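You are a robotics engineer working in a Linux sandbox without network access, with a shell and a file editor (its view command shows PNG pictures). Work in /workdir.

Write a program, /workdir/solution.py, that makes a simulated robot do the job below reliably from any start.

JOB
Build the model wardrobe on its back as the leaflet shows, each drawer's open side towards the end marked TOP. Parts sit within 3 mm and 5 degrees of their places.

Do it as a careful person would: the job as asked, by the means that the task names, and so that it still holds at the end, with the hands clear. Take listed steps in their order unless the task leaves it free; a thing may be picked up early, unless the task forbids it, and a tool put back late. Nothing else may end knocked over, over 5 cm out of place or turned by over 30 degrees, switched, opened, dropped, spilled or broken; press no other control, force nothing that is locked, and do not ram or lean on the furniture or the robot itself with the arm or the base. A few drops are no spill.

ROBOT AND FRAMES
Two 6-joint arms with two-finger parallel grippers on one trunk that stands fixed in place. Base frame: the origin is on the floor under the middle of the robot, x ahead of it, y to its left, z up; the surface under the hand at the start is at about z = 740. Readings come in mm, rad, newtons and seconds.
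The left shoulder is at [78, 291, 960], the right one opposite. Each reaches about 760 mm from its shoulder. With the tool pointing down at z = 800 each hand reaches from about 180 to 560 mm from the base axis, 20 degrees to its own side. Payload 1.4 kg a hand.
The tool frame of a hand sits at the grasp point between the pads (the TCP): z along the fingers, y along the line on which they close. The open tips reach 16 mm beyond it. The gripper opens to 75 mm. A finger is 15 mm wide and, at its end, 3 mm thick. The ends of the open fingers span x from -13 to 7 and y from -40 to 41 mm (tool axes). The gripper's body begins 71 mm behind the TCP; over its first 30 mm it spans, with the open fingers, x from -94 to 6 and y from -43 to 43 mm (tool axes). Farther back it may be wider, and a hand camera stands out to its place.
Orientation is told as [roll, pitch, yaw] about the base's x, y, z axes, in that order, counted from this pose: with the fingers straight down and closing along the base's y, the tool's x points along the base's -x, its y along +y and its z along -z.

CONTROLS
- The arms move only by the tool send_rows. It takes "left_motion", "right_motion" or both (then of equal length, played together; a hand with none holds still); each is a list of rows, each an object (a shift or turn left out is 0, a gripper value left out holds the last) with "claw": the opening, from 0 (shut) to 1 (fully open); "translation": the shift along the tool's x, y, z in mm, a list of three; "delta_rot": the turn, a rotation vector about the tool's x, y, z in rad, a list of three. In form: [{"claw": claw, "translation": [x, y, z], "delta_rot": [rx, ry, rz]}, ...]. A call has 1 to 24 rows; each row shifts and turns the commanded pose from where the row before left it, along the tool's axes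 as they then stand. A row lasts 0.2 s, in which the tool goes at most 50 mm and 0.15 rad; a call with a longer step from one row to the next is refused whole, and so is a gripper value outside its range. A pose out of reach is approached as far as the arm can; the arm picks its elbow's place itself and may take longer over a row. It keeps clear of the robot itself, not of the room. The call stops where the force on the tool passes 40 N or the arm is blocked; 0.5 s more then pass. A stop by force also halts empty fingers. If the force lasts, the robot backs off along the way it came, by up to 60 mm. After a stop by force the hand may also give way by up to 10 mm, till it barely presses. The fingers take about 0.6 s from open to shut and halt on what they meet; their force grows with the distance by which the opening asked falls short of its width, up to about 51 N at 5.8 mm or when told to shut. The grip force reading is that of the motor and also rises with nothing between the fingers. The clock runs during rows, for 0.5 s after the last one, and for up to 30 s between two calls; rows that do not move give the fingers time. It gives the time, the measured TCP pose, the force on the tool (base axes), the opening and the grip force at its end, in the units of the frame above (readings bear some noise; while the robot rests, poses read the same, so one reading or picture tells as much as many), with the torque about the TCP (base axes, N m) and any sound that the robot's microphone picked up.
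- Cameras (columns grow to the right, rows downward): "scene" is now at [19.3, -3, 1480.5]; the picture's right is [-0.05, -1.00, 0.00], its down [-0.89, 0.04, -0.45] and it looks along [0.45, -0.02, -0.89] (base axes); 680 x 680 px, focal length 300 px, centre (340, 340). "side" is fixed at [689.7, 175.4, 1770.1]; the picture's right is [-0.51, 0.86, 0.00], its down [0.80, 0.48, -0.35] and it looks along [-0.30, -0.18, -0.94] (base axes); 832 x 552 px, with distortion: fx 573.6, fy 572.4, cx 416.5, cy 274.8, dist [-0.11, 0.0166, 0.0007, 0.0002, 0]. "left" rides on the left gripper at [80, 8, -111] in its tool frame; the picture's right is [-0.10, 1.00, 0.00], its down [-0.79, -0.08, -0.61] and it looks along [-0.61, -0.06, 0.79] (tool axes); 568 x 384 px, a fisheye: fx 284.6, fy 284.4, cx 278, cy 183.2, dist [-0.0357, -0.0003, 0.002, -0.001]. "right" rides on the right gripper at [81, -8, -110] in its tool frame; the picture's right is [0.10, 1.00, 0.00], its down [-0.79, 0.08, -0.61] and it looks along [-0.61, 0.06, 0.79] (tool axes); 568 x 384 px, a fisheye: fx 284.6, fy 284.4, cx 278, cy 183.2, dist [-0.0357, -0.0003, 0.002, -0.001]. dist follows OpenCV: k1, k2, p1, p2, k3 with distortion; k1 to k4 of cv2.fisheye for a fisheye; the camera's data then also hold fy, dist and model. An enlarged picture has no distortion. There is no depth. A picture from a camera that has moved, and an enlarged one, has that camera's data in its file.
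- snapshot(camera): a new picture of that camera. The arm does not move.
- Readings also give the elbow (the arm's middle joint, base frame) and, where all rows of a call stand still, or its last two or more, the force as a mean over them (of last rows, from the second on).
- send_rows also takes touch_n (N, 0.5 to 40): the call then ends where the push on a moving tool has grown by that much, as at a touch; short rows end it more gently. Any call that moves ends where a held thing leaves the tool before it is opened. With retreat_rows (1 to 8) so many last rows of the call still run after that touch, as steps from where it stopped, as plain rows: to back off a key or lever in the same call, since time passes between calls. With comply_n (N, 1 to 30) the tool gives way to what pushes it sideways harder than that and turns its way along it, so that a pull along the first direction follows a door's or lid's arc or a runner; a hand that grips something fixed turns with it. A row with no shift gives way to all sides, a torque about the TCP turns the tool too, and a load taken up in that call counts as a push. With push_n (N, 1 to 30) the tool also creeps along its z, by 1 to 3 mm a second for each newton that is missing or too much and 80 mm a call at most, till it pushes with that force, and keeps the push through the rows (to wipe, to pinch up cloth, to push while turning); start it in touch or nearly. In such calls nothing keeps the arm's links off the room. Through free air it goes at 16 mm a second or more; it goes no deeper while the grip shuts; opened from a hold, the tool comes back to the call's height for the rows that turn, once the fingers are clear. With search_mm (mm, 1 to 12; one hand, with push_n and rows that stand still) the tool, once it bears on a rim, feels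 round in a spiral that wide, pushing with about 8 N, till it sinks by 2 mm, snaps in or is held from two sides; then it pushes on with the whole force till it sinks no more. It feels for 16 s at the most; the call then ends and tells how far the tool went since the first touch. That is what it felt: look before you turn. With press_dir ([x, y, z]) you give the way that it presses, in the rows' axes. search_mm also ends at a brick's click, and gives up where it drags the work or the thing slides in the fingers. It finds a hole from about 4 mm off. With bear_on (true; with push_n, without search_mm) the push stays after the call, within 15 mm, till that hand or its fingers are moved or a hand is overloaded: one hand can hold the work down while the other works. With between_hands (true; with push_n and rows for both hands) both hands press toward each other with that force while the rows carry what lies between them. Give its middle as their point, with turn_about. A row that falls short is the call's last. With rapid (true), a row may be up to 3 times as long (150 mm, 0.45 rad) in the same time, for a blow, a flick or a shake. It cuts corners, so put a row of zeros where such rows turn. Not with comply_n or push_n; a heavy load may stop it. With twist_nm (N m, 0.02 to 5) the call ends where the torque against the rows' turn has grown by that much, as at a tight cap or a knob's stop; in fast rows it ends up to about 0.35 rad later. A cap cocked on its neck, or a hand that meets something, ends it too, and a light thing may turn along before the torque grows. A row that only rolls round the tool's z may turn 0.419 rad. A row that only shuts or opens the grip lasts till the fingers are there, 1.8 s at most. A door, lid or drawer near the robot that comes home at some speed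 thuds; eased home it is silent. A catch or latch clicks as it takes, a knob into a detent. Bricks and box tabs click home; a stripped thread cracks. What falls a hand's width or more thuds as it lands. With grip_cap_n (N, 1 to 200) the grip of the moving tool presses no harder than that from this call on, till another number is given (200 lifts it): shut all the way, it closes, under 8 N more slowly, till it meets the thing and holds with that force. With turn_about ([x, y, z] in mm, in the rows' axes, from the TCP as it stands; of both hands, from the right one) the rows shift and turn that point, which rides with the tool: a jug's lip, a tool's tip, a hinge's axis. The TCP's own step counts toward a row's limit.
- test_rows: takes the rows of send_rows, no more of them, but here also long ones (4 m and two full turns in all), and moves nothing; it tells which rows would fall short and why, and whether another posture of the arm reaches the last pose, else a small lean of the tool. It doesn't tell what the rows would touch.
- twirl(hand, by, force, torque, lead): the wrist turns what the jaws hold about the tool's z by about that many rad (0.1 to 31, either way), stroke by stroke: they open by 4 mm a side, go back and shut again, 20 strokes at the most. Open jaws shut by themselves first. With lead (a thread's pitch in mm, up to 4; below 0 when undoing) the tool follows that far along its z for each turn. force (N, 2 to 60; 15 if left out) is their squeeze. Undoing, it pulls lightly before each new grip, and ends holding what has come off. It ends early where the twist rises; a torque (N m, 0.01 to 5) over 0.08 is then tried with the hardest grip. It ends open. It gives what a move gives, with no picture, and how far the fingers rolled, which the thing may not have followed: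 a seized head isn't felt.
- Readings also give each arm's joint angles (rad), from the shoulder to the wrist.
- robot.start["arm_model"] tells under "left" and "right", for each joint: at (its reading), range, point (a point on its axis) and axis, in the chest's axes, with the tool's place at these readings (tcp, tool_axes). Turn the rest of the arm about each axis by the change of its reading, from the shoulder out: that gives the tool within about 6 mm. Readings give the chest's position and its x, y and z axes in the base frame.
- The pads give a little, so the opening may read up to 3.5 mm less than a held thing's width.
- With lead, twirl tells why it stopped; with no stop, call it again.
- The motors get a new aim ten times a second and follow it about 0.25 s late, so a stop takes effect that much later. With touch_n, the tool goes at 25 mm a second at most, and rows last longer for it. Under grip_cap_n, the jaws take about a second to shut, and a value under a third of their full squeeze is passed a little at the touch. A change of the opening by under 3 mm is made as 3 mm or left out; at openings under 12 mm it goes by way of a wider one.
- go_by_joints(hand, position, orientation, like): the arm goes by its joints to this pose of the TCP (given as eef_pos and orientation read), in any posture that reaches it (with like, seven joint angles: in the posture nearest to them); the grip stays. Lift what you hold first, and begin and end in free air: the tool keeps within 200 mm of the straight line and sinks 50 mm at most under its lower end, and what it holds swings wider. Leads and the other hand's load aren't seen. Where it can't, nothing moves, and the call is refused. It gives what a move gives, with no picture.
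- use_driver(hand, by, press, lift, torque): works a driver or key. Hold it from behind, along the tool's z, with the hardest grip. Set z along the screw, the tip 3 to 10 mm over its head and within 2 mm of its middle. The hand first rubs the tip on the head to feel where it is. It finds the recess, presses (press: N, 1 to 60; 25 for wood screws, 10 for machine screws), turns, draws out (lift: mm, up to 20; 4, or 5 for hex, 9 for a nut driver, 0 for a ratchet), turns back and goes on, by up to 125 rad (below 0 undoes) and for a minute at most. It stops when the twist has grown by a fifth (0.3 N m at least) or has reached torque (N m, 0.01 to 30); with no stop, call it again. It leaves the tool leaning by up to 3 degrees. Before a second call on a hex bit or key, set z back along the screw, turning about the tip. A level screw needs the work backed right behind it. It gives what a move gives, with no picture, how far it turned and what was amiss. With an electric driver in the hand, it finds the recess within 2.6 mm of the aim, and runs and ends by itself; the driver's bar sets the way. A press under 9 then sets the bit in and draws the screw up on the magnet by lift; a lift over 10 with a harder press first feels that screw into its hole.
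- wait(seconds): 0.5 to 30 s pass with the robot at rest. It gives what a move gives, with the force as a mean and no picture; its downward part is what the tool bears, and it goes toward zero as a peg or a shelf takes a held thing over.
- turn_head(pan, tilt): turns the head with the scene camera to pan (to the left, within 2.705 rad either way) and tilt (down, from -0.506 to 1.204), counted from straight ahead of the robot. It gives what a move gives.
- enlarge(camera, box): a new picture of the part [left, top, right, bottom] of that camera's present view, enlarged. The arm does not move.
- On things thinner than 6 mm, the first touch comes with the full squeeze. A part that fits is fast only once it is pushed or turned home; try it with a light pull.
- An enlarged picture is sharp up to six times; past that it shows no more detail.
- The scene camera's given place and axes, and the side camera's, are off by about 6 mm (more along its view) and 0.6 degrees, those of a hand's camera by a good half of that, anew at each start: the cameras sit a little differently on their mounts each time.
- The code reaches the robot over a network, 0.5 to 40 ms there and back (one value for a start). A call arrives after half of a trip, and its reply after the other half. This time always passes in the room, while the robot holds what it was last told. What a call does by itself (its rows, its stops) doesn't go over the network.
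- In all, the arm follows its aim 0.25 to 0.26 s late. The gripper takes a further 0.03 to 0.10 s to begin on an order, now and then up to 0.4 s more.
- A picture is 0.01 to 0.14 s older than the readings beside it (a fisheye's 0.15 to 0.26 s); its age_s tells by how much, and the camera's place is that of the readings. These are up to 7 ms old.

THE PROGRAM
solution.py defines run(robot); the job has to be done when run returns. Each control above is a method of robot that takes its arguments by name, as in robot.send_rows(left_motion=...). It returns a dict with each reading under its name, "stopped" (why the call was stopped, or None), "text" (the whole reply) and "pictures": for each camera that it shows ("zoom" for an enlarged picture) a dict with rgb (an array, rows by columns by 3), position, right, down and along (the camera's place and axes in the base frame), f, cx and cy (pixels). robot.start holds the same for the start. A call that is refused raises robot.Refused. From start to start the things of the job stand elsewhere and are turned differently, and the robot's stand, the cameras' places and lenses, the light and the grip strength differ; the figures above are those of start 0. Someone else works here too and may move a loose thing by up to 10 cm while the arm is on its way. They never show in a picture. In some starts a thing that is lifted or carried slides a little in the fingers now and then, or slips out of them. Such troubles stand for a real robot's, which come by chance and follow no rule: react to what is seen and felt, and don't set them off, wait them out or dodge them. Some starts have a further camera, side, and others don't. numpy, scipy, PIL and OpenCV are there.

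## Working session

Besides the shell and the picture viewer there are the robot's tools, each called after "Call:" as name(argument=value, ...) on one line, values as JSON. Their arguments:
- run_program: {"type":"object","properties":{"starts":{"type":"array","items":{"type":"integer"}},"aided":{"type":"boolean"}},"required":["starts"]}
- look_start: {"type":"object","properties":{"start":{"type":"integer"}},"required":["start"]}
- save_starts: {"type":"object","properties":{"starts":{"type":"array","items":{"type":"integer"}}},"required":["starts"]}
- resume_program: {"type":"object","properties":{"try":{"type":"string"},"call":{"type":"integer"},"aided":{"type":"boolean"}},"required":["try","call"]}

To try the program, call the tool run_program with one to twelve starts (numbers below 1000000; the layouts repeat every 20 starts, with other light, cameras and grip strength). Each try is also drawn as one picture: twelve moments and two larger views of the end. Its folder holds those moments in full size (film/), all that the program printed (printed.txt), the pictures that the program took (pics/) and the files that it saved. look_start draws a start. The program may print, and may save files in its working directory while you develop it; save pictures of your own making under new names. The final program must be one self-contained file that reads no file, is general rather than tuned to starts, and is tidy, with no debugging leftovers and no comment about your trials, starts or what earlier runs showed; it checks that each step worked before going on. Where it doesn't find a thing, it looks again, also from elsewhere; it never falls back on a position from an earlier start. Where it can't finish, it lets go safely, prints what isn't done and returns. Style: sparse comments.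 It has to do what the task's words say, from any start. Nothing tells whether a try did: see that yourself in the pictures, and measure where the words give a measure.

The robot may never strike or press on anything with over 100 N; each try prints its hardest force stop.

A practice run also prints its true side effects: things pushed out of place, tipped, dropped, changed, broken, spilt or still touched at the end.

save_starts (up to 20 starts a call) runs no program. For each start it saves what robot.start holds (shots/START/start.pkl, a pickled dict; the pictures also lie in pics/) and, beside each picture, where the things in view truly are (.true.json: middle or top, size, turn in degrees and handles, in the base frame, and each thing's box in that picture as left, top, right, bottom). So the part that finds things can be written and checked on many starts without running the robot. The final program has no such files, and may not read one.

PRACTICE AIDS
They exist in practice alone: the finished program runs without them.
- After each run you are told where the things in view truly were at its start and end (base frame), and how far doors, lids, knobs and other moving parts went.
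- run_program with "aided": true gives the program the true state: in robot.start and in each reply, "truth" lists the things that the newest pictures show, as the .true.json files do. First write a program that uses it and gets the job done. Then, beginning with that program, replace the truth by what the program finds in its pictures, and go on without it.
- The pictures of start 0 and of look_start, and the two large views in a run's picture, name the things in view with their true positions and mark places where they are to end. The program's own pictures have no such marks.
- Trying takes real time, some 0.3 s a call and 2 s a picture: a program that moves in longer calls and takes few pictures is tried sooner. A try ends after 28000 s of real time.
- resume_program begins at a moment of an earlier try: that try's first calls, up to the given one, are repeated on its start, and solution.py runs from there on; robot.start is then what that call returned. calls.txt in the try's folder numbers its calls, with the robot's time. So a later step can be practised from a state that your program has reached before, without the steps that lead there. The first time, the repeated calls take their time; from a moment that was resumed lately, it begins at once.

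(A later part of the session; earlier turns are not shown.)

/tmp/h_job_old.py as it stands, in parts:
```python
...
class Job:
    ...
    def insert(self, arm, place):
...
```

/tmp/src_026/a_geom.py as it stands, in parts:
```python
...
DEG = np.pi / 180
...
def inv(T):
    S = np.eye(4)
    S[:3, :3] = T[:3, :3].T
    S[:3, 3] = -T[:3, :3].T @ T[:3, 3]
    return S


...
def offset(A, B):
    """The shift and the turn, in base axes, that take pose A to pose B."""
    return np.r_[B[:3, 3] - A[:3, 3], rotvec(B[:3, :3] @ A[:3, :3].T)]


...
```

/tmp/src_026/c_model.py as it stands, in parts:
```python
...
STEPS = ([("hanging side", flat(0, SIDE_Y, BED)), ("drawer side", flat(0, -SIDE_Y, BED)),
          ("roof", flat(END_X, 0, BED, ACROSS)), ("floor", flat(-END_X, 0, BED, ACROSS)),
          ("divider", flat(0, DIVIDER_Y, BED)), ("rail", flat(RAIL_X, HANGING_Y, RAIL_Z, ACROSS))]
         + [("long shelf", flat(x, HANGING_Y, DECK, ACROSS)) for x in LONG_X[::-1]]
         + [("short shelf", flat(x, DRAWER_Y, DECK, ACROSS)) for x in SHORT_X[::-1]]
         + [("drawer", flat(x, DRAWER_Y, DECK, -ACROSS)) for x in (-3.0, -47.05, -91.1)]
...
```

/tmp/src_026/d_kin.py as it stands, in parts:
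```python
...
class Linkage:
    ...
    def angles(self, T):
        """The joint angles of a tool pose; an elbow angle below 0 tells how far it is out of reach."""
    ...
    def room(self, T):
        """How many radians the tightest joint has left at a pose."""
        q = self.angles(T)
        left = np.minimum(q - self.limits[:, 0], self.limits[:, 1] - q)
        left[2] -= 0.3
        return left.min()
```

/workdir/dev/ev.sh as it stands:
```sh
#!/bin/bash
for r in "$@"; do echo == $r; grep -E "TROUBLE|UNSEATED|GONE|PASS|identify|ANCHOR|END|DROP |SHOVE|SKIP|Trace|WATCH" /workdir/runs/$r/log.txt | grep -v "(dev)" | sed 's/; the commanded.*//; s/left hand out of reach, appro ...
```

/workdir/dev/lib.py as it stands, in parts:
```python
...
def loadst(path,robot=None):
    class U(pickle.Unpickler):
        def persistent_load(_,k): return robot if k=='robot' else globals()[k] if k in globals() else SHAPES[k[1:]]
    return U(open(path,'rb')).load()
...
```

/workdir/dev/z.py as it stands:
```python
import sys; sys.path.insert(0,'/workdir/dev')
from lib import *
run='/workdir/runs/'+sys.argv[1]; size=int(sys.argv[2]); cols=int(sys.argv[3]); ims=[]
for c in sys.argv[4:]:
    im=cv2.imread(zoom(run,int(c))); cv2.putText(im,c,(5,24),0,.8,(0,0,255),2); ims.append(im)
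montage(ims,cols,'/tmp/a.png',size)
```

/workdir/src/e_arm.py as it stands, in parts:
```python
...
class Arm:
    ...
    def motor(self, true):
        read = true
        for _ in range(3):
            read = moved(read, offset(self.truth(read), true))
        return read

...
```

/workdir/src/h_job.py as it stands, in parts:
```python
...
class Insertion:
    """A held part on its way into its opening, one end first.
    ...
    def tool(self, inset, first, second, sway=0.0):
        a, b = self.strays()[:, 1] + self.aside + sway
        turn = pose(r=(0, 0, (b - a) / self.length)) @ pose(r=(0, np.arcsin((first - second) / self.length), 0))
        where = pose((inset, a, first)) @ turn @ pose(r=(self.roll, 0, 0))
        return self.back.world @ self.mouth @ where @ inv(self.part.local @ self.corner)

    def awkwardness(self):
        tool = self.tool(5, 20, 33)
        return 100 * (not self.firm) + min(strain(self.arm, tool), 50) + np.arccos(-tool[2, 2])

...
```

```bash
cd /workdir; W=110 dev/ev.sh 028_start48 028_start50 028_start51 028_start54; awk '$1>=1165' runs/028_start48/log.txt | grep -v "improve\|line up\|work in" | cut -c1-5,14-170 | sed 's/  */ /g' | head -60
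```

```text
== 028_start48
 503 79 TROUBLE the rail doesn't find its slot 
1105 1661 TROUBLE the drawer is not where it was 
1123 1694 identify drawer 0.90/196 1.00/47 [ 450.45 -448.63 758.42 0.24 127.09 127.16]
1151 1735 TROUBLE there is no clear way for the hand 
1163 1770 TROUBLE the right arm can't go that way 
1175 1806 TROUBLE the right arm can't go that way 
1187 1839 TROUBLE the right arm can't go that way 
1199 1873 TROUBLE the right arm can't go that way 
1211 1907 TROUBLE the right arm can't go that way 
1223 1941 TROUBLE the right arm can't go that way 
1255 1989 END rss 271
== 028_start50
1109 1772 TROUBLE the hand camera's picture doesn't match the bench 
1180 1880 END rss 266
== 028_start51
 898 139 TROUBLE the hand camera's picture doesn't match the bench 
1044 1582 TROUBLE the hand camera's picture doesn't match the bench 
1151 1775 TROUBLE the door doesn't go down 
1256 1965 END rss 279
== 028_start54
 217 53 TROUBLE the right arm stopped in row 13 (right hand): the held thing left the tool
 237 65 identify roof 1.00/119 0.79/62 [412.52 -6.45 755.26 -0.08 -0.04 42.78]
1315 1895 TROUBLE the door doesn't go down 
1412 2031 TROUBLE the door doesn't go down 
1707 2483 END rss 266
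1170 built 0.99/213 1.00/135 1.00/119 0.99/94 1.00/106 0.88/122 0.98/167 1.00/63 1.00/23 1.00/68 1.00/24 0.82/53 0.98/83 0.99/78
1171 CHECKPOINT [14 0]
1175 obs top 0.78/448 own 0.93/625 held 1.00/86 dh [-0. -0.1 -0.2 -0. -0. -0.1] [ 0.1 0.1 -0.1 0.1 0. -0. ] motor [ 0.9 0.1 -2.9 0.2 -0.1 -0. ]
1175 TROUBLE the right arm can't go that way 
1175 CHECKPOINT [14 1]
1182 built 0.98/211 1.00/125 1.00/116 1.00/95 1.00/106 0.89/86 0.98/165 0.98/62 1.00/23 1.00/68 1.00/24 0.77/50 1.00/90 1.00/79
1183 CHECKPOINT [14 0]
1187 obs top 0.76/433 own 0.94/634 held 1.00/85 dh [0.1 0.1 0. 0.1 0. 0.1] [ 0. 0. -0.1 0. 0. -0. ] motor [ 0.9 0.1 -2.9 0.2 -0.1 -0. ]
1187 TROUBLE the right arm can't go that way 
1187 CHECKPOINT [14 1]
1194 built 0.98/208 1.00/136 1.00/113 0.99/94 1.00/106 0.88/117 0.96/161 0.98/62 1.00/23 1.00/68 1.00/24 0.83/54 0.99/85 0.99/79
1195 CHECKPOINT [14 0]
1199 obs top 0.75/464 own 0.94/642 held 1.00/85 dh [ 0. -0. 0.2 0. 0.1 0.1] [ 0. 0. -0. -0. -0. -0.] motor [ 0.9 0.1 -2.9 0.2 -0.1 -0. ]
1199 TROUBLE the right arm can't go that way 
1199 CHECKPOINT [14 1]
1206 built 0.99/217 1.00/136 1.00/118 1.00/95 1.00/106 0.91/124 0.98/174 1.00/62 1.00/23 1.00/68 0.96/23 0.82/53 1.00/87 0.96/76
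1207 CHECKPOINT [14 0]
1211 obs top 0.76/431 own 0.94/620 held 1.00/85 dh [-0.1 -0.1 -0.3 -0. 0.1 -0.2] [ 0. 0. -0. -0. 0. -0.] motor [ 0.9 0.1 -2.9 0.2 -0.1 -0. ]
1211 TROUBLE the right arm can't go that way 
1211 CHECKPOINT [14 1]
1218 built 0.98/211 1.00/125 1.00/117 1.00/95 1.00/106 0.90/86 0.97/160 0.98/62 1.00/23 1.00/68 1.00/24 0.82/53 1.00/84 0.99/78
1219 CHECKPOINT [14 0]
1223 obs top 0.79/440 own 0.92/619 held 1.00/85 dh [-0. 0.1 0.4 -0. -0.1 0. ] [ 0. 0. -0.1 0. 0. -0. ] motor [ 0.9 0.1 -2.9 0.2 -0.1 -0. ]
1223 TROUBLE the right arm can't go that way 
1231 obs top 0.00/0 own 1.00/61 held 1.00/61 dh [0. 0. 0. 0. 0. 0.] [-0.1 0.2 -0.8 0.4 -0.1 0.2] motor [ 0.9 0.1 -2.9 0.2 -0.1 -0. ]
1239 obs top 0.00/0 own 0.98/45 held 0.98/45 dh [0. 0. 0. 0. 0. 0.] [ 0. 0. 0. -0. 0. -0.1] motor [-1.4 1.8 -1.1 0.5 -0.2 -0.4]
1239 set down 4 [-1.14 2.57 2.97 0.46 -0.16 -0.52]
1242 obs top 0.00/0 own 0.98/45 held 0.98/45 dh [0. 0. 0. 0. 0. 0.] [-0. -0. 0.1 -0. -0. 0. ] motor [-0.1 0.4 2.6 -0. 0.2 -0.5]
1242 set down -1.5 [-0.5 0.48 1.29 -0.08 0.22 -0.45]
1245 obs top 0.00/0 own 0.96/44 held 0.96/44 dh [0. 0. 0. 0. 0. 0.] [ 0. 0. -0. 0. 0. 0.] motor [-0.2 0.4 3.6 -0.1 0.3 -0.4]
1245 set down -2.5 [-0.57 0.32 1.18 -0.1 0.27 -0.38]
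1248 obs top 0.00/0 own 0.96/44 held 0.96/44 dh [0. 0. 0. 0. 0. 0.] [ 0. -0. 0. -0. 0. 0.] motor [-0.3 0.4 4.5 -0.2 0.3 -0.3]
1248 set down -3.5 [-0.65 0.19 1.11 -0.24 0.27 -0.28]
1251 obs top 0.00/0 own 0.98/45 held 0.98/45 dh [0. 0. 0. 0. 0. 0.] [ 0. -0. -0. -0. 0. 0.] motor [-0.3 0.3 5.2 -0.3 0.2 -0.1]
1251 set down -4.5 [-0.55 -0.02 0.76 -0.28 0.21 -0.07]
1255 END rss 271
```

```bash
cd /workdir; awk '$1>=1098 && $1<=1165' runs/028_start48/log.txt | grep -v "improve\|line up\|work in\|flips" | cut -c1-5,14-170 | sed 's/  */ /g' | head -40; ls runs/028_start48/ck11*; cat > /tmp/r.py <<'EOF'
import sys; sys.path.insert(0,'/workdir/dev')
from lib import *
for n in (1151,1171):
    job=loadst('/workdir/runs/028_start48/ck%04d.pkl'%n); b=job.bench
    for a in b.arms:
        print(n,a.side,a.held and a.held.name,a.parked,a.hand.local[:3,3],a.hand.local[:3,2],a.linkage.angles(a.hand.local),round(a.linkage.room(a.hand.local),2))
    print(b.arms[1].linkage.limits.T)
EOF
OMP_NUM_THREADS=1 python3 /tmp/r.py
```

```text
1098 CHECKPOINT [14 0]
1098 PLAN drawer right 1.43 [ 2.55 -0. 77.67] [-0.17 0. -0.98] [-0. -1. 0.]
1103 obs top 0.36/86 own 0.67/218 dh [ 0.5 3.2 -1.4 -0.3 -0.6 0.2] motor [ 0.4 0.6 1. -0. -0.4 -0.1]
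1103 pick drawer 18.53 [ 0.15 38. ] [ 0.69 -4.26 -47.43 0.59 0.88 0.64]
1105 TROUBLE the drawer is not where it was 
1105 CHECKPOINT [14 1]
1116 discover drawer None [ 0. 0. 740.] 0.0
1122 obs top 0.70/320 own 0.89/451 dh [-0.6 -1.5 0.3 0.3 0. -0.1] motor [-0.4 1. 0.8 0. 0.3 0.1]
1123 identify drawer 0.90/196 1.00/47 [ 450.45 -448.63 758.42 0.24 127.09 127.16]
1125 built 0.99/213 1.00/125 1.00/118 0.99/94 1.00/105 0.87/83 0.96/158 1.00/63 1.00/23 1.00/68 1.00/24 0.83/54 1.00/84 1.00/79
1126 CHECKPOINT [14 0]
1126 PLAN drawer right 23.08 [ 0. 6.25 74.43] [-0. -0.77 -0.64] [-1. 0. 0.]
1131 obs top 0.81/312 own 0.76/225 dh [-5.7 0.7 7.1 0.9 0.4 -0.8] motor [-0.4 1. 0.8 0. 0.3 0.1]
1131 pick drawer 36.0 [ 0.94 253. ] [ 5.43 -3.37 -79.58 -1.69 -0.16 1.05]
1137 obs top 0.82/301 own 0.72/232 dh [-0.8 1.3 2. 0.6 0.3 -0.3] motor [-0.5 0.1 1. 0. 0.3 -0.8]
1137 pick drawer 0 [ 0.92 213. ] [ 1.31 -1.17 -38.99 -0.74 -0.57 0.88]
1142 obs top 0.73/241 own 0.82/201 dh [-1.4 1.7 4.3 0.1 -0.1 0.1] motor [ 0.2 0.4 0.9 0.2 0.1 -0.4]
1142 pick drawer 0 [ 0.91 125. ] [ 0.07 -0.89 -3.55 -0.24 -0.01 0.67]
1145 obs top 0.73/244 own 0.80/192 dh [-0. 0.9 0.3 -0. -0. 0.1] motor [-0.8 -0.2 -0.1 0.2 0.3 -0.7]
1145 pick drawer 0 [ 0.9 123. ] [ 0.92 -0.76 -0.46 -0.2 -0.27 0.59]
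1147 gripped 31.0
1151 obs top 0.80/169 own 0.89/131 held 0.88/129 dh [-2.2 1.8 2. 0.2 0.1 -0.1] [-0.8 0.5 -0.7 0.1 0.5 0. ] motor [ 0.9 0.1 -2.9 0.2 -0.1 -0. ]
1151 lifted [ 0.88 129. ] [-0.7 0.15 1.57 -0.28 -0.3 -0.38]
1151 TROUBLE there is no clear way for the hand 
1151 CHECKPOINT [14 1]
1158 built 0.98/211 1.00/125 1.00/116 0.99/94 1.00/106 0.92/121 0.96/160 1.00/63 1.00/23 1.00/68 0.96/23 0.82/53 1.00/87 1.00/79
1159 CHECKPOINT [14 0]
1163 obs top 0.79/458 own 0.91/606 held 1.00/92 dh [-1.4 3.8 -0.5 0.6 0.1 0.4] [-0.1 -0.3 0.5 -0.6 -0.1 0.1] motor [ 0.9 0.1 -2.9 0.2 -0.1 -0. ]
1163 TROUBLE the right arm can't go that way 
1163 CHECKPOINT [14 1]
runs/028_start48/ck1105.pkl
runs/028_start48/ck1126.pkl
runs/028_start48/ck1151.pkl
runs/028_start48/ck1159.pkl
runs/028_start48/ck1163.pkl
runs/028_start48/ck1171.pkl
runs/028_start48/ck1175.pkl
runs/028_start48/ck1183.pkl
runs/028_start48/ck1187.pkl
runs/028_start48/ck1195.pkl
runs/028_start48/ck1199.pkl
1151 left None True [250.9  520.37 999.92] [ 0.  0. -1.] [ 0.75 -1.38  1.3   0.08 -0.   -0.76] 0.12
1151 right drawer False [ 450.13 -371.64  865.86] [-0.01 -0.64 -0.77] [ 0.   -1.03  1.39 -0.35 -0.69 -1.59] 0.47
[[-2.58 -3.11  0.   -2.87 -1.54 -2.06]
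 [ 3.02  0.49  2.81  0.21  1.54  2.06]]
1171 left None True [251.31 520.56 999.72] [ 0.  0. -1.] [ 0.75 -1.38  1.29  0.08 -0.   -0.76] 0.12
1171 right drawer True [ 386.88 -368.79  924.37] [-0.01 -0.   -1.  ] [-0.18 -1.14  1.28 -0.13 -0.01  0.19] 0.33
[[-2.58 -3.11  0.   -2.87 -1.54 -2.06]
 [ 3.02  0.49  2.81  0.21  1.54  2.06]]
```

```bash
cd /workdir; grep "PLAN drawer\|CHECKPOINT \[1[234]  0\|SOUND\|facing" runs/028_start48/log.txt | cut -c1-5,14-150 | sed 's/  */ /g' | head -24;  awk '$1>=1015 && $1<=1105' runs/028_start48/log.txt | grep "pick\|lifted\|hover" | cut -c1-5,14-120 | sed 's/  */ /g'
```

```text
 10 facing 1 0.4
 10 facing 1 0.77
 110 PLAN drawer side right 1.67 [-2.55 0. 56.87] [ 0.17 0. -0.98] [0. 1. 0.]
 852 CHECKPOINT [12 0]
 852 PLAN drawer right 1.21 [ 2.55 -0. 77.67] [-0.17 0. -0.98] [-0. -1. 0.]
 872 facing -1 0.26
 893 CHECKPOINT [12 0]
 893 PLAN drawer right 1.17 [ 2.55 -0. 77.67] [-0.17 0. -0.98] [-0. -1. 0.]
 954 CHECKPOINT [13 0]
 954 PLAN drawer right 9.6 [-2.14 0. 77.27] [ 0.34 -0. -0.94] [-0. -1. 0.]
 976 facing 1 0.28
 997 CHECKPOINT [13 0]
 997 PLAN drawer right 0.62 [ 2.55 -0. 77.67] [-0.17 0. -0.98] [-0. -1. 0.]
1065 CHECKPOINT [14 0]
1065 PLAN drawer right 27.74 [-0. -8.29 74.76] [ 0. 0.87 -0.5 ] [-1. 0. 0.]
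1085 facing -1 0.83
1098 CHECKPOINT [14 0]
1098 PLAN drawer right 1.43 [ 2.55 -0. 77.67] [-0.17 0. -0.98] [-0. -1. 0.]
1126 CHECKPOINT [14 0]
1126 PLAN drawer right 23.08 [ 0. 6.25 74.43] [-0. -0.77 -0.64] [-1. 0. 0.]
1159 CHECKPOINT [14 0]
1171 CHECKPOINT [14 0]
1183 CHECKPOINT [14 0]
1195 CHECKPOINT [14 0]
1017 hover [ 1.78 1.04 28.19 0.1 0.34 39.77]
1069 pick drawer 21.44 [ 0.97 193. ] [ -2.89 -0.56 -62.56 -0.48 0.99 -0.47]
1073 pick drawer 0 [ 0.84 142. ] [ -0.36 -0.01 -22.83 -0.09 0.35 -0.42]
1076 pick drawer 0 [ 0.89 109. ] [0.63 0.32 0.19 0.15 0.16 0.15]
1082 lifted [ 0.97 110. ] [ 0.31 0.01 0.44 -0.04 -0.09 0.26]
1103 pick drawer 18.53 [ 0.15 38. ] [ 0.69 -4.26 -47.43 0.59 0.88 0.64]
```

```bash
cd /workdir; awk '$1>=1082 && $1<=1099' runs/028_start48/log.txt | cut -c1-5,14-190 | sed 's/  */ /g'; python3 dev/z.py 028_start48 450 4 1065 1081 1084 1089 1090 1092 1093 1102
```

```text
1082 improve drawer 107.0 113.0 [-0.3 0.18 0.4 -0.39 -0.83 -0.04]
1082 obs top 1.00/29 own 0.96/81 held 0.97/110 dh [-1.1 2.7 1.5 -0. 0.1 0.2] [-0.3 0.9 0.8 0.3 0.2 -0.1] motor [-1.6 -0.7 -8.9 -0. 1.3 0.1]
1082 lifted [ 0.97 110. ] [ 0.31 0.01 0.44 -0.04 -0.09 0.26]
1085 improve drawer 1345.0 1333.0 [-0.06 0.11 0.16 -0.11 -0.3 0.1 ]
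1085 obs top 0.95/700 own 0.95/721 held 0.88/90 dh [ 0.3 1. 0. 0.3 -0.6 -0.1] [-0.1 -0. 0.1 -0.1 0.1 -0. ] motor [-1.6 -0.7 -8.9 -0. 1.3 0.1]
1085 facing -1 0.83
1089 improve drawer 154.0 140.0 [-0.18 0.07 0.32 -0.42 -0.55 -0.21]
1089 obs top 0.87/94 own 0.94/79 held 0.88/137 dh [ 9.5 -8.2 -15.5 -2. -0.6 1.8] [ 0. -0.1 -0. 0.1 0. 0.1] motor [-1.6 -0.7 -8.9 -0. 1.3 0.1]
1092 obs top 0.82/107 own 0.96/91 held 0.90/148 dh [-1.8 -0.4 2.1 0.8 1. -1.2] [ 0.1 -0.9 0. -1.4 -0.2 -0.4] motor [ 0.2 1.4 -0. 0.2 0. 0.1]
1092 set down 4 [-3.2 3.25 6.01 2.41 1.17 -1.52]
1095 obs top 0.82/121 own 0.85/88 held 0.86/147 dh [-0.8 1.3 2. 0.1 -0.1 -0.3] [ 0.1 0.1 0. 0. -0.1 -0.1] motor [-0.4 1.7 -1.8 1.1 0.4 -0.3]
1095 set down -1.5 [-1.87 4.59 -1.5 1.17 0.36 -0.79]
1098 CHECKPOINT [14 0]
1098 PLAN drawer right 1.43 [ 2.55 -0. 77.67] [-0.17 0. -0.98] [-0. -1. 0.]
```

View /tmp/a.png

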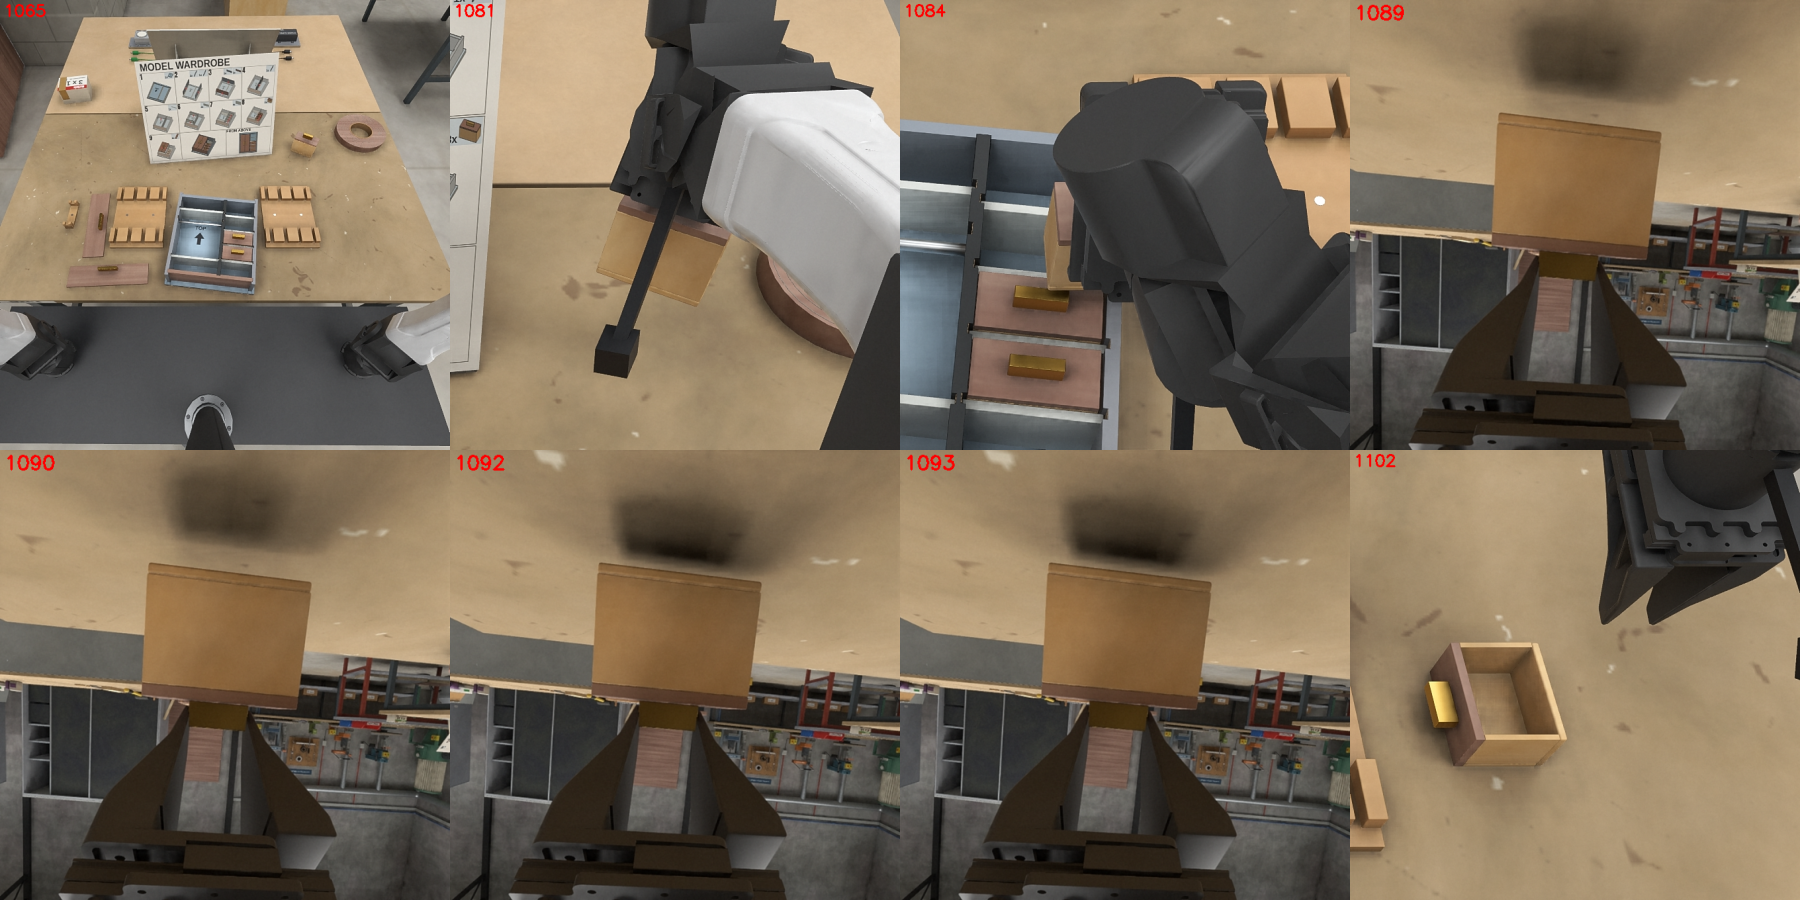

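```bash
cd /workdir; for r in 028_start54 028_start51; do echo $r; grep  " door\|TROUBLE\|UNSEAT" runs/$r/log.txt | grep -v "improve\|pick door\|flips\|discover" | cut -c1-5,14-150 | sed 's/  */ /g; s/\] \[[^]]*\] \[[^]]*\]$/]/' | tail -n 42; done
```

```text
028_start54
 217 TROUBLE the right arm stopped in row 13 (right hand): the held thing left the tool; the commanded pose is now the measured one 
1219 PLAN door left 1.84 [ 1. -14.65 24.7 ]
1311 door [ 1.57 0.48 -3.1 1.12 -0.51 1.65]
1315 door [ 5.91 -0.16 -2.47 5.04 -2.35 7.06]
1315 TROUBLE the door doesn't go down 
1412 door [10.67 -1.49 1.54 9.57 -4.38 15. ]
1412 TROUBLE the door doesn't go down 
1606 door [ 0.41 -0.84 -3.09 0.41 0.11 -4.08]
1609 door down [ 0.26 -1.1 -8.29 0.23 -1.11 -8.22]
1613 settle door [ 0.98 95. ] [-0.79 1.19 0.17 -0.27 -0.01 0.05]
1618 PLAN door left 1.03 [ -1. -14.65 24.7 ]
1693 door [-0.94 1.36 -0.48 -1.46 2.07 -0.85]
1696 door down [-0.8 2.01 -8.24 -0.93 2.05 -8.51]
1700 settle door [ 0.99 122. ] [ 1.46 -2.11 -0.05 0.42 -0.11 0.03]
028_start51
 898 TROUBLE the hand camera's picture doesn't match the bench 
1022 PLAN door left 5.58 [ -0.58 -14.65 25.24]
1044 TROUBLE the hand camera's picture doesn't match the bench 
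1151 door [22.48 -0. -4.05 21.55 -4.59 12.84]
1151 TROUBLE the door doesn't go down 
1185 door [ 0.91 -0.49 -2.27 0.59 0.96 -1.53]
1189 door [ 0.61 -0.43 -3.25 0.2 -0.68 -0.5 ]
1192 door down [ 0.06 -1.33 -8.62 -0.34 -0.93 -7.16]
1196 settle door [ 1. 104.] [ 0.45 1.08 0.06 -0.04 -0.03 0.12]
1201 PLAN door left 1.09 [ -1. -14.65 24.7 ]
1242 door [-0.63 0.83 -0.57 -0.87 1.65 -1.44]
1245 door down [ 0.35 2.44 -8. -0.22 2.31 -8.29]
1249 settle door [ 1. 115.] [-0.17 -2.17 -0.04 0.35 0.01 0.09]
```

```bash
cd /workdir; awk '$1>=1232 && $1<=1316' runs/028_start54/log.txt | grep -v improve | cut -c1-5,14-190 | sed 's/  */ /g; s/\] \[[^]]*\] \[[^]]*\]$/]/' | head -36; python3 - <<'EOF'
import cv2,numpy as np,glob
fs=sorted(glob.glob('/workdir/runs/028_start54/o1[23]*.jpg')); fs=[f for f in fs if 1240<int(f[-8:-4])<=1315]; print([f[-8:-4] for f in fs])
a=[cv2.imread(f) for f in (fs[1],fs[-1])]
cv2.imwrite('/tmp/a.png',np.vstack(a))
EOF
```

```text
1233 obs top 0.78/130 own 0.92/399 dh [-0.2 0.3 0.2 0.2 -0.4 -0.1] motor [ 0.8 -0.1 -0.8 0.1 0.3 0.3]
1233 pick door 0 [ 0.99 164. ] [-0.59 -0.29 0.7 -0.27 0.06 -0.17]
1235 gripped 7.4
1239 obs top 0.95/247 own 0.89/425 held 0.96/265 dh [ 0.2 0. -1.6 -0.1 -0.2 -0. ] [-0. 0.1 -0. 0.4 -0.3 0. ] motor [ 1. -1.2 -2.3 -0.1 0.1 -0. ]
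1239 lifted [ 0.96 265. ] [-0.45 0.1 -0.58 0.4 0.07 -0.01]
1242 obs top 0.94/1419 own 0.95/1131 held 0.98/125 dh [ 1.5 0.1 -0.6 -0.1 -0.1 0.1] [ 0.2 -0.1 -5. 0. 0.5 -0.2] motor [ 1. -1.2 -2.3 -0.1 0.1 -0. ]
1242 hover [ 9.75 7.18 15.74 8.6 5.03 34.55]
1252 obs top 0.93/1377 own 0.94/1103 held 0.98/122 dh [ 0.5 0.2 -0.2 -0. -0.1 -0. ] [ 0. -0. -0. -0.1 -0. 0. ] motor [-0.1 -0.4 -2.1 -1.6 -1.3 -0.2]
1252 line up [ 6 10 20] [ 7.96 2.66 5.83 7.08 1.88 21.6 ]
1261 obs top 0.93/1366 own 0.95/1114 held 0.98/119 dh [-0.5 -0.4 0.2 0.2 0.1 0. ] [-0. 0. -0.2 0. -0.2 -0. ] motor [ 2.2 -1.8 -0.9 -2.1 -1.8 -0.3]
1261 line up [ 6 10 20] [ 9.82 0.59 7.22 8.86 -0.04 23.57]
1270 obs top 0.92/1365 own 0.95/1121 held 0.99/131 dh [-0.3 0.3 -0.2 -0.1 0. 0.1] [ 0. 0. 0. -0. -0. -0.] motor [ 2.9 -3.2 1.5 -1.9 -1.6 -0.3]
1270 line up [ 6 10 20] [10.46 0.04 9.3 9.48 -0.73 25.95]
1279 obs top 0.93/1383 own 0.95/1151 held 1.00/138 dh [ 0. -0.9 -0.1 0.1 -0.1 -0.1] [-0. 0. -0. 0. -0. 0.] motor [ 2.5 -2. -1.8 -2.1 -1.5 -0.2]
1279 line up [ 6 10 20] [10.46 0.04 6.14 9.45 -0.9 22.88]
1282 obs top 0.93/1342 own 0.95/1106 held 1.00/109 dh [ 0.3 1. 0.1 -0.1 -0. 0. ] [ 0. -0. 0.2 -0.1 0.2 0. ] motor [ 4. -3.8 1.8 -1. -0.9 -0.3]
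1282 work in [ 6 -1 12] [-0. -0.] [11.25 0.69 -0.38 10.17 0.15 16.94]
1292 obs top 0.92/1329 own 0.94/1067 held 0.83/129 dh [-1.4 -1. -0.9 0.4 0.2 -0.3] [-0.2 -0. 0.8 0.1 -0.6 0.1] motor [ 4.7 -2.7 5. -1.4 -0.8 -0.2]
1292 line up [-2 0 10] [ 2.39 -0.01 5.26 1.78 -1.1 15.95]
1301 obs top 0.93/1261 own 0.94/1101 held 0.99/117 dh [ 1.7 -0.1 1.2 -0.4 -0.1 0.1] [ 0.2 0. -1. -0. 0.5 -0.1] motor [ 1.1 -0.5 -2.2 0.2 0.4 0.3]
1301 line up [-2 0 10] [-0.09 2.92 -2.38 -0.02 3.53 8.15]
1304 obs top 0.92/1272 own 0.94/1064 held 0.96/96 dh [-1.3 -0.2 -0.1 0.1 -0.1 -0.1] [-0. -0. -0.1 -0. 0.1 -0. ] motor [ 2. -2.6 0.4 -1.3 -1.8 -0.3]
1304 work in [-2 -1 -1] [-0. -0.] [ 0.37 0.77 -3.8 -0.05 -0.72 4.06]
1307 obs top 0.93/1300 own 0.95/1105 held 1.00/129 dh [ 0.1 0.1 -0.2 -0. 0. -0. ] [ 0. 0. 0.1 0.1 -0.1 -0. ] motor [ 2. -2.6 0.4 -1.3 -1.8 -0.3]
1307 work in [-2 -1 -1] [0. 4.] [ 1.15 0.86 -3.13 0.8 2.17 1.99]
1311 obs top 0.93/1324 own 0.94/1010 held 1.00/99 dh [0.3 2.6 0. 0.1 0.2 0.3] [-0. -0. -0.1 -0.1 -0.1 0. ] motor [-0.4 -1.3 0.2 -1.5 -1.2 -0.3]
1311 door [ 1.57 0.48 -3.1 1.12 -0.51 1.65]
1315 obs top 0.93/1293 own 0.93/1019 held 0.97/124 dh [ 0.8 0.2 0.1 0.2 -0.2 -0.1] [ 0. 0. 0.1 -0. 0. -0. ] motor [ 0.8 0.6 -0.4 -1.3 -1.1 -0.1]
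1315 door [ 5.91 -0.16 -2.47 5.04 -2.35 7.06]
1315 TROUBLE the door doesn't go down 
1315 CHECKPOINT [15 1]
['1242', '1252', '1261', '1270', '1279', '1282', '1292', '1301', '1304', '1307', '1311', '1315']
```

View /tmp/a.png

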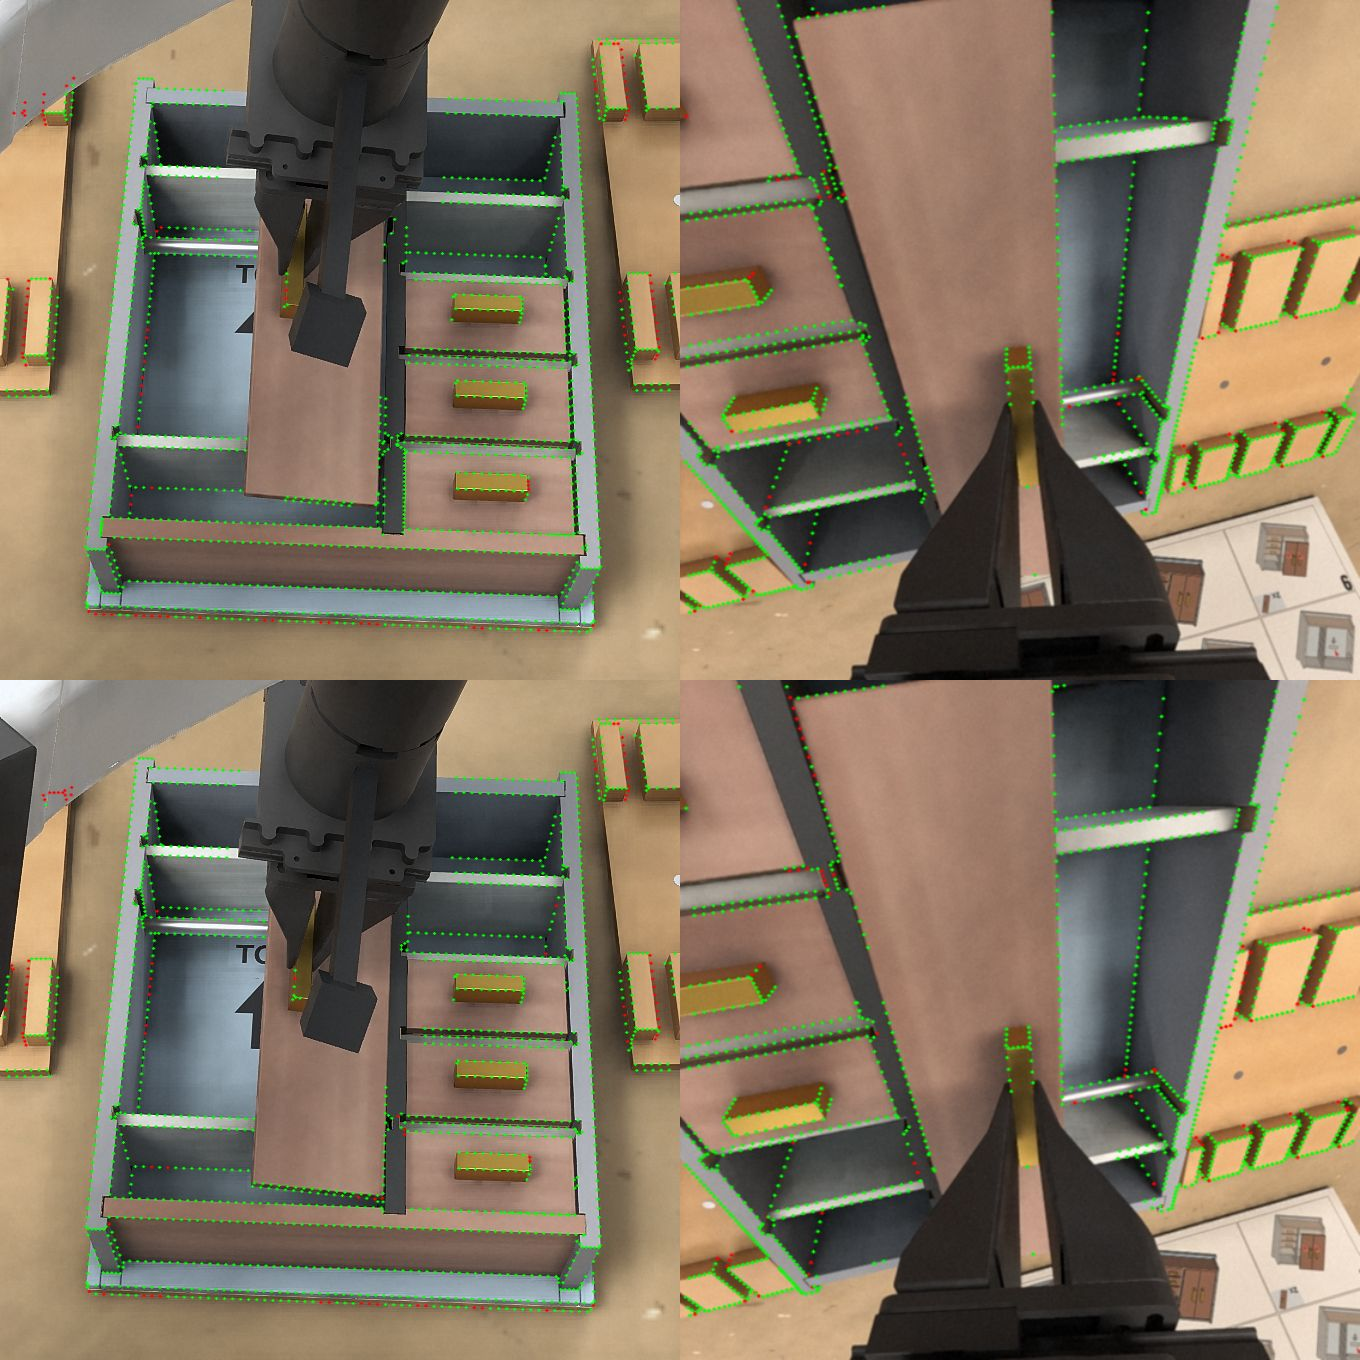

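```bash
cd /workdir; cat > /tmp/r.py <<'EOF'
import sys; sys.path.insert(0,'/workdir/dev')
from lib import *
for run,n in (('028_start54',1261),('028_start54',1693),('028_start51',1151),('028_start51',1185),('028_start50',1150)):
    fs=sorted(glob.glob('/workdir/runs/%s/st*.pkl'%run),key=lambda f:abs(int(f[-8:-4])-n))
    b,arm,*_=loadst(fs[0]); L=arm.linkage
    if not arm.held: continue
    class H: bench=b
    print(run,fs[0][-8:-4],'read q',L.angles(arm.read),'true q',L.angles(arm.hand.local),'grip',inv(arm.held.local)[:3,2],'err',offset(arm.read,arm.hand.local)*[1,1,1,57,57,57])
    place=STEPS[arm.held.step][1]
    for end in (-1,1):
        I=Insertion(H,arm,place,end); aw=I.awkwardness(); inward=-np.sign(I.mouth[1,1]); I.roll=-12*DEG*inward
        print('  end',end,round(aw,2),[round(L.room(I.tool(*g)),2) for g in((6,22,35),(6,10,20),(6,-1,12),(-2,-1,-1))],[round(L.room(arm.motor(I.tool(*g))),2) for g in((6,22,35),(6,10,20),(6,-1,12),(-2,-1,-1))])
EOF
OMP_NUM_THREADS=1 python3 /tmp/r.py
```

```text
028_start54 1261 read q [-0.76 -0.51  0.47  0.19  0.24  0.72] true q [-0.77 -0.68  0.78 -0.03  0.18  0.75] grip [ 0.01 -0.01 -1.  ] err [-13.21  -3.27  -3.4   -5.25  -1.37   1.74]
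  end -1 0.95 [np.float64(-0.03), np.float64(0.04), np.float64(0.06), np.float64(0.14)] [np.float64(-0.39), np.float64(-0.33), np.float64(-0.33), np.float64(-0.15)]
  end 1 0.05 [np.float64(0.11), np.float64(0.14), np.float64(0.2), np.float64(0.16)] [np.float64(-0.17), np.float64(-0.13), np.float64(-0.04), np.float64(-0.1)]
028_start54 1693 read q [-0.72 -0.56  0.67  0.09  0.22  0.67] true q [-0.72 -0.69  0.91 -0.09  0.17  0.7 ] grip [ 0.01 -0.   -1.  ] err [-13.12  -3.48  -3.63  -5.1   -1.42   1.99]
  end -1 0.07 [np.float64(0.28), np.float64(0.31), np.float64(0.35), np.float64(0.32)] [np.float64(0.11), np.float64(0.14), np.float64(0.19), np.float64(0.15)]
  end 1 0.05 [np.float64(0.15), np.float64(0.22), np.float64(0.23), np.float64(0.31)] [np.float64(-0.05), np.float64(0.03), np.float64(0.04), np.float64(0.13)]
028_start51 1151 read q [-0.73 -0.29  0.18  0.35  0.13  0.68] true q [-0.77 -0.52  0.62  0.07  0.17  0.75] grip [ 0.02 -0.   -1.  ] err [-13.09  -6.49  -4.93  -0.9   -5.48   0.91]
  end -1 1.03 [np.float64(-0.06), np.float64(0.02), np.float64(0.03), np.float64(0.12)] [np.float64(-0.38), np.float64(-0.33), np.float64(-0.33), np.float64(-0.16)]
  end 1 0.04 [np.float64(0.09), np.float64(0.12), np.float64(0.17), np.float64(0.13)] [np.float64(-0.19), np.float64(-0.14), np.float64(-0.05), np.float64(-0.11)]
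028_start51 1185 read q [-0.74 -0.46  0.46  0.19  0.12  0.71] true q [-0.79 -0.61  0.75 -0.02  0.16  0.78] grip [-0.02  0.01 -1.  ] err [-12.59  -7.13  -4.01  -0.99  -5.69   1.16]
  end -1 0.16 [np.float64(0.03), np.float64(0.1), np.float64(0.12), np.float64(0.2)] [np.float64(-0.32), np.float64(-0.16), np.float64(-0.15), np.float64(-0.02)]
  end 1 0.08 [np.float64(0.16), np.float64(0.19), np.float64(0.25), np.float64(0.21)] [np.float64(-0.05), np.float64(-0.01), np.float64(0.05), np.float64(0.0)]
028_start50 1153 read q [-0.7  -0.63  0.76  0.1   0.11  0.62] true q [-0.7  -0.7   0.88 -0.02  0.13  0.7 ] grip [ 0.   -0.01 -1.  ] err [ 2.55 -5.01 -4.33 -1.59 -4.59  3.66]
  end -1 0.06 [np.float64(0.28), np.float64(0.31), np.float64(0.36), np.float64(0.32)] [np.float64(0.17), np.float64(0.2), np.float64(0.25), np.float64(0.21)]
  end 1 0.05 [np.float64(0.16), np.float64(0.22), np.float64(0.23), np.float64(0.31)] [np.float64(0.04), np.float64(0.1), np.float64(0.12), np.float64(0.2)]
```

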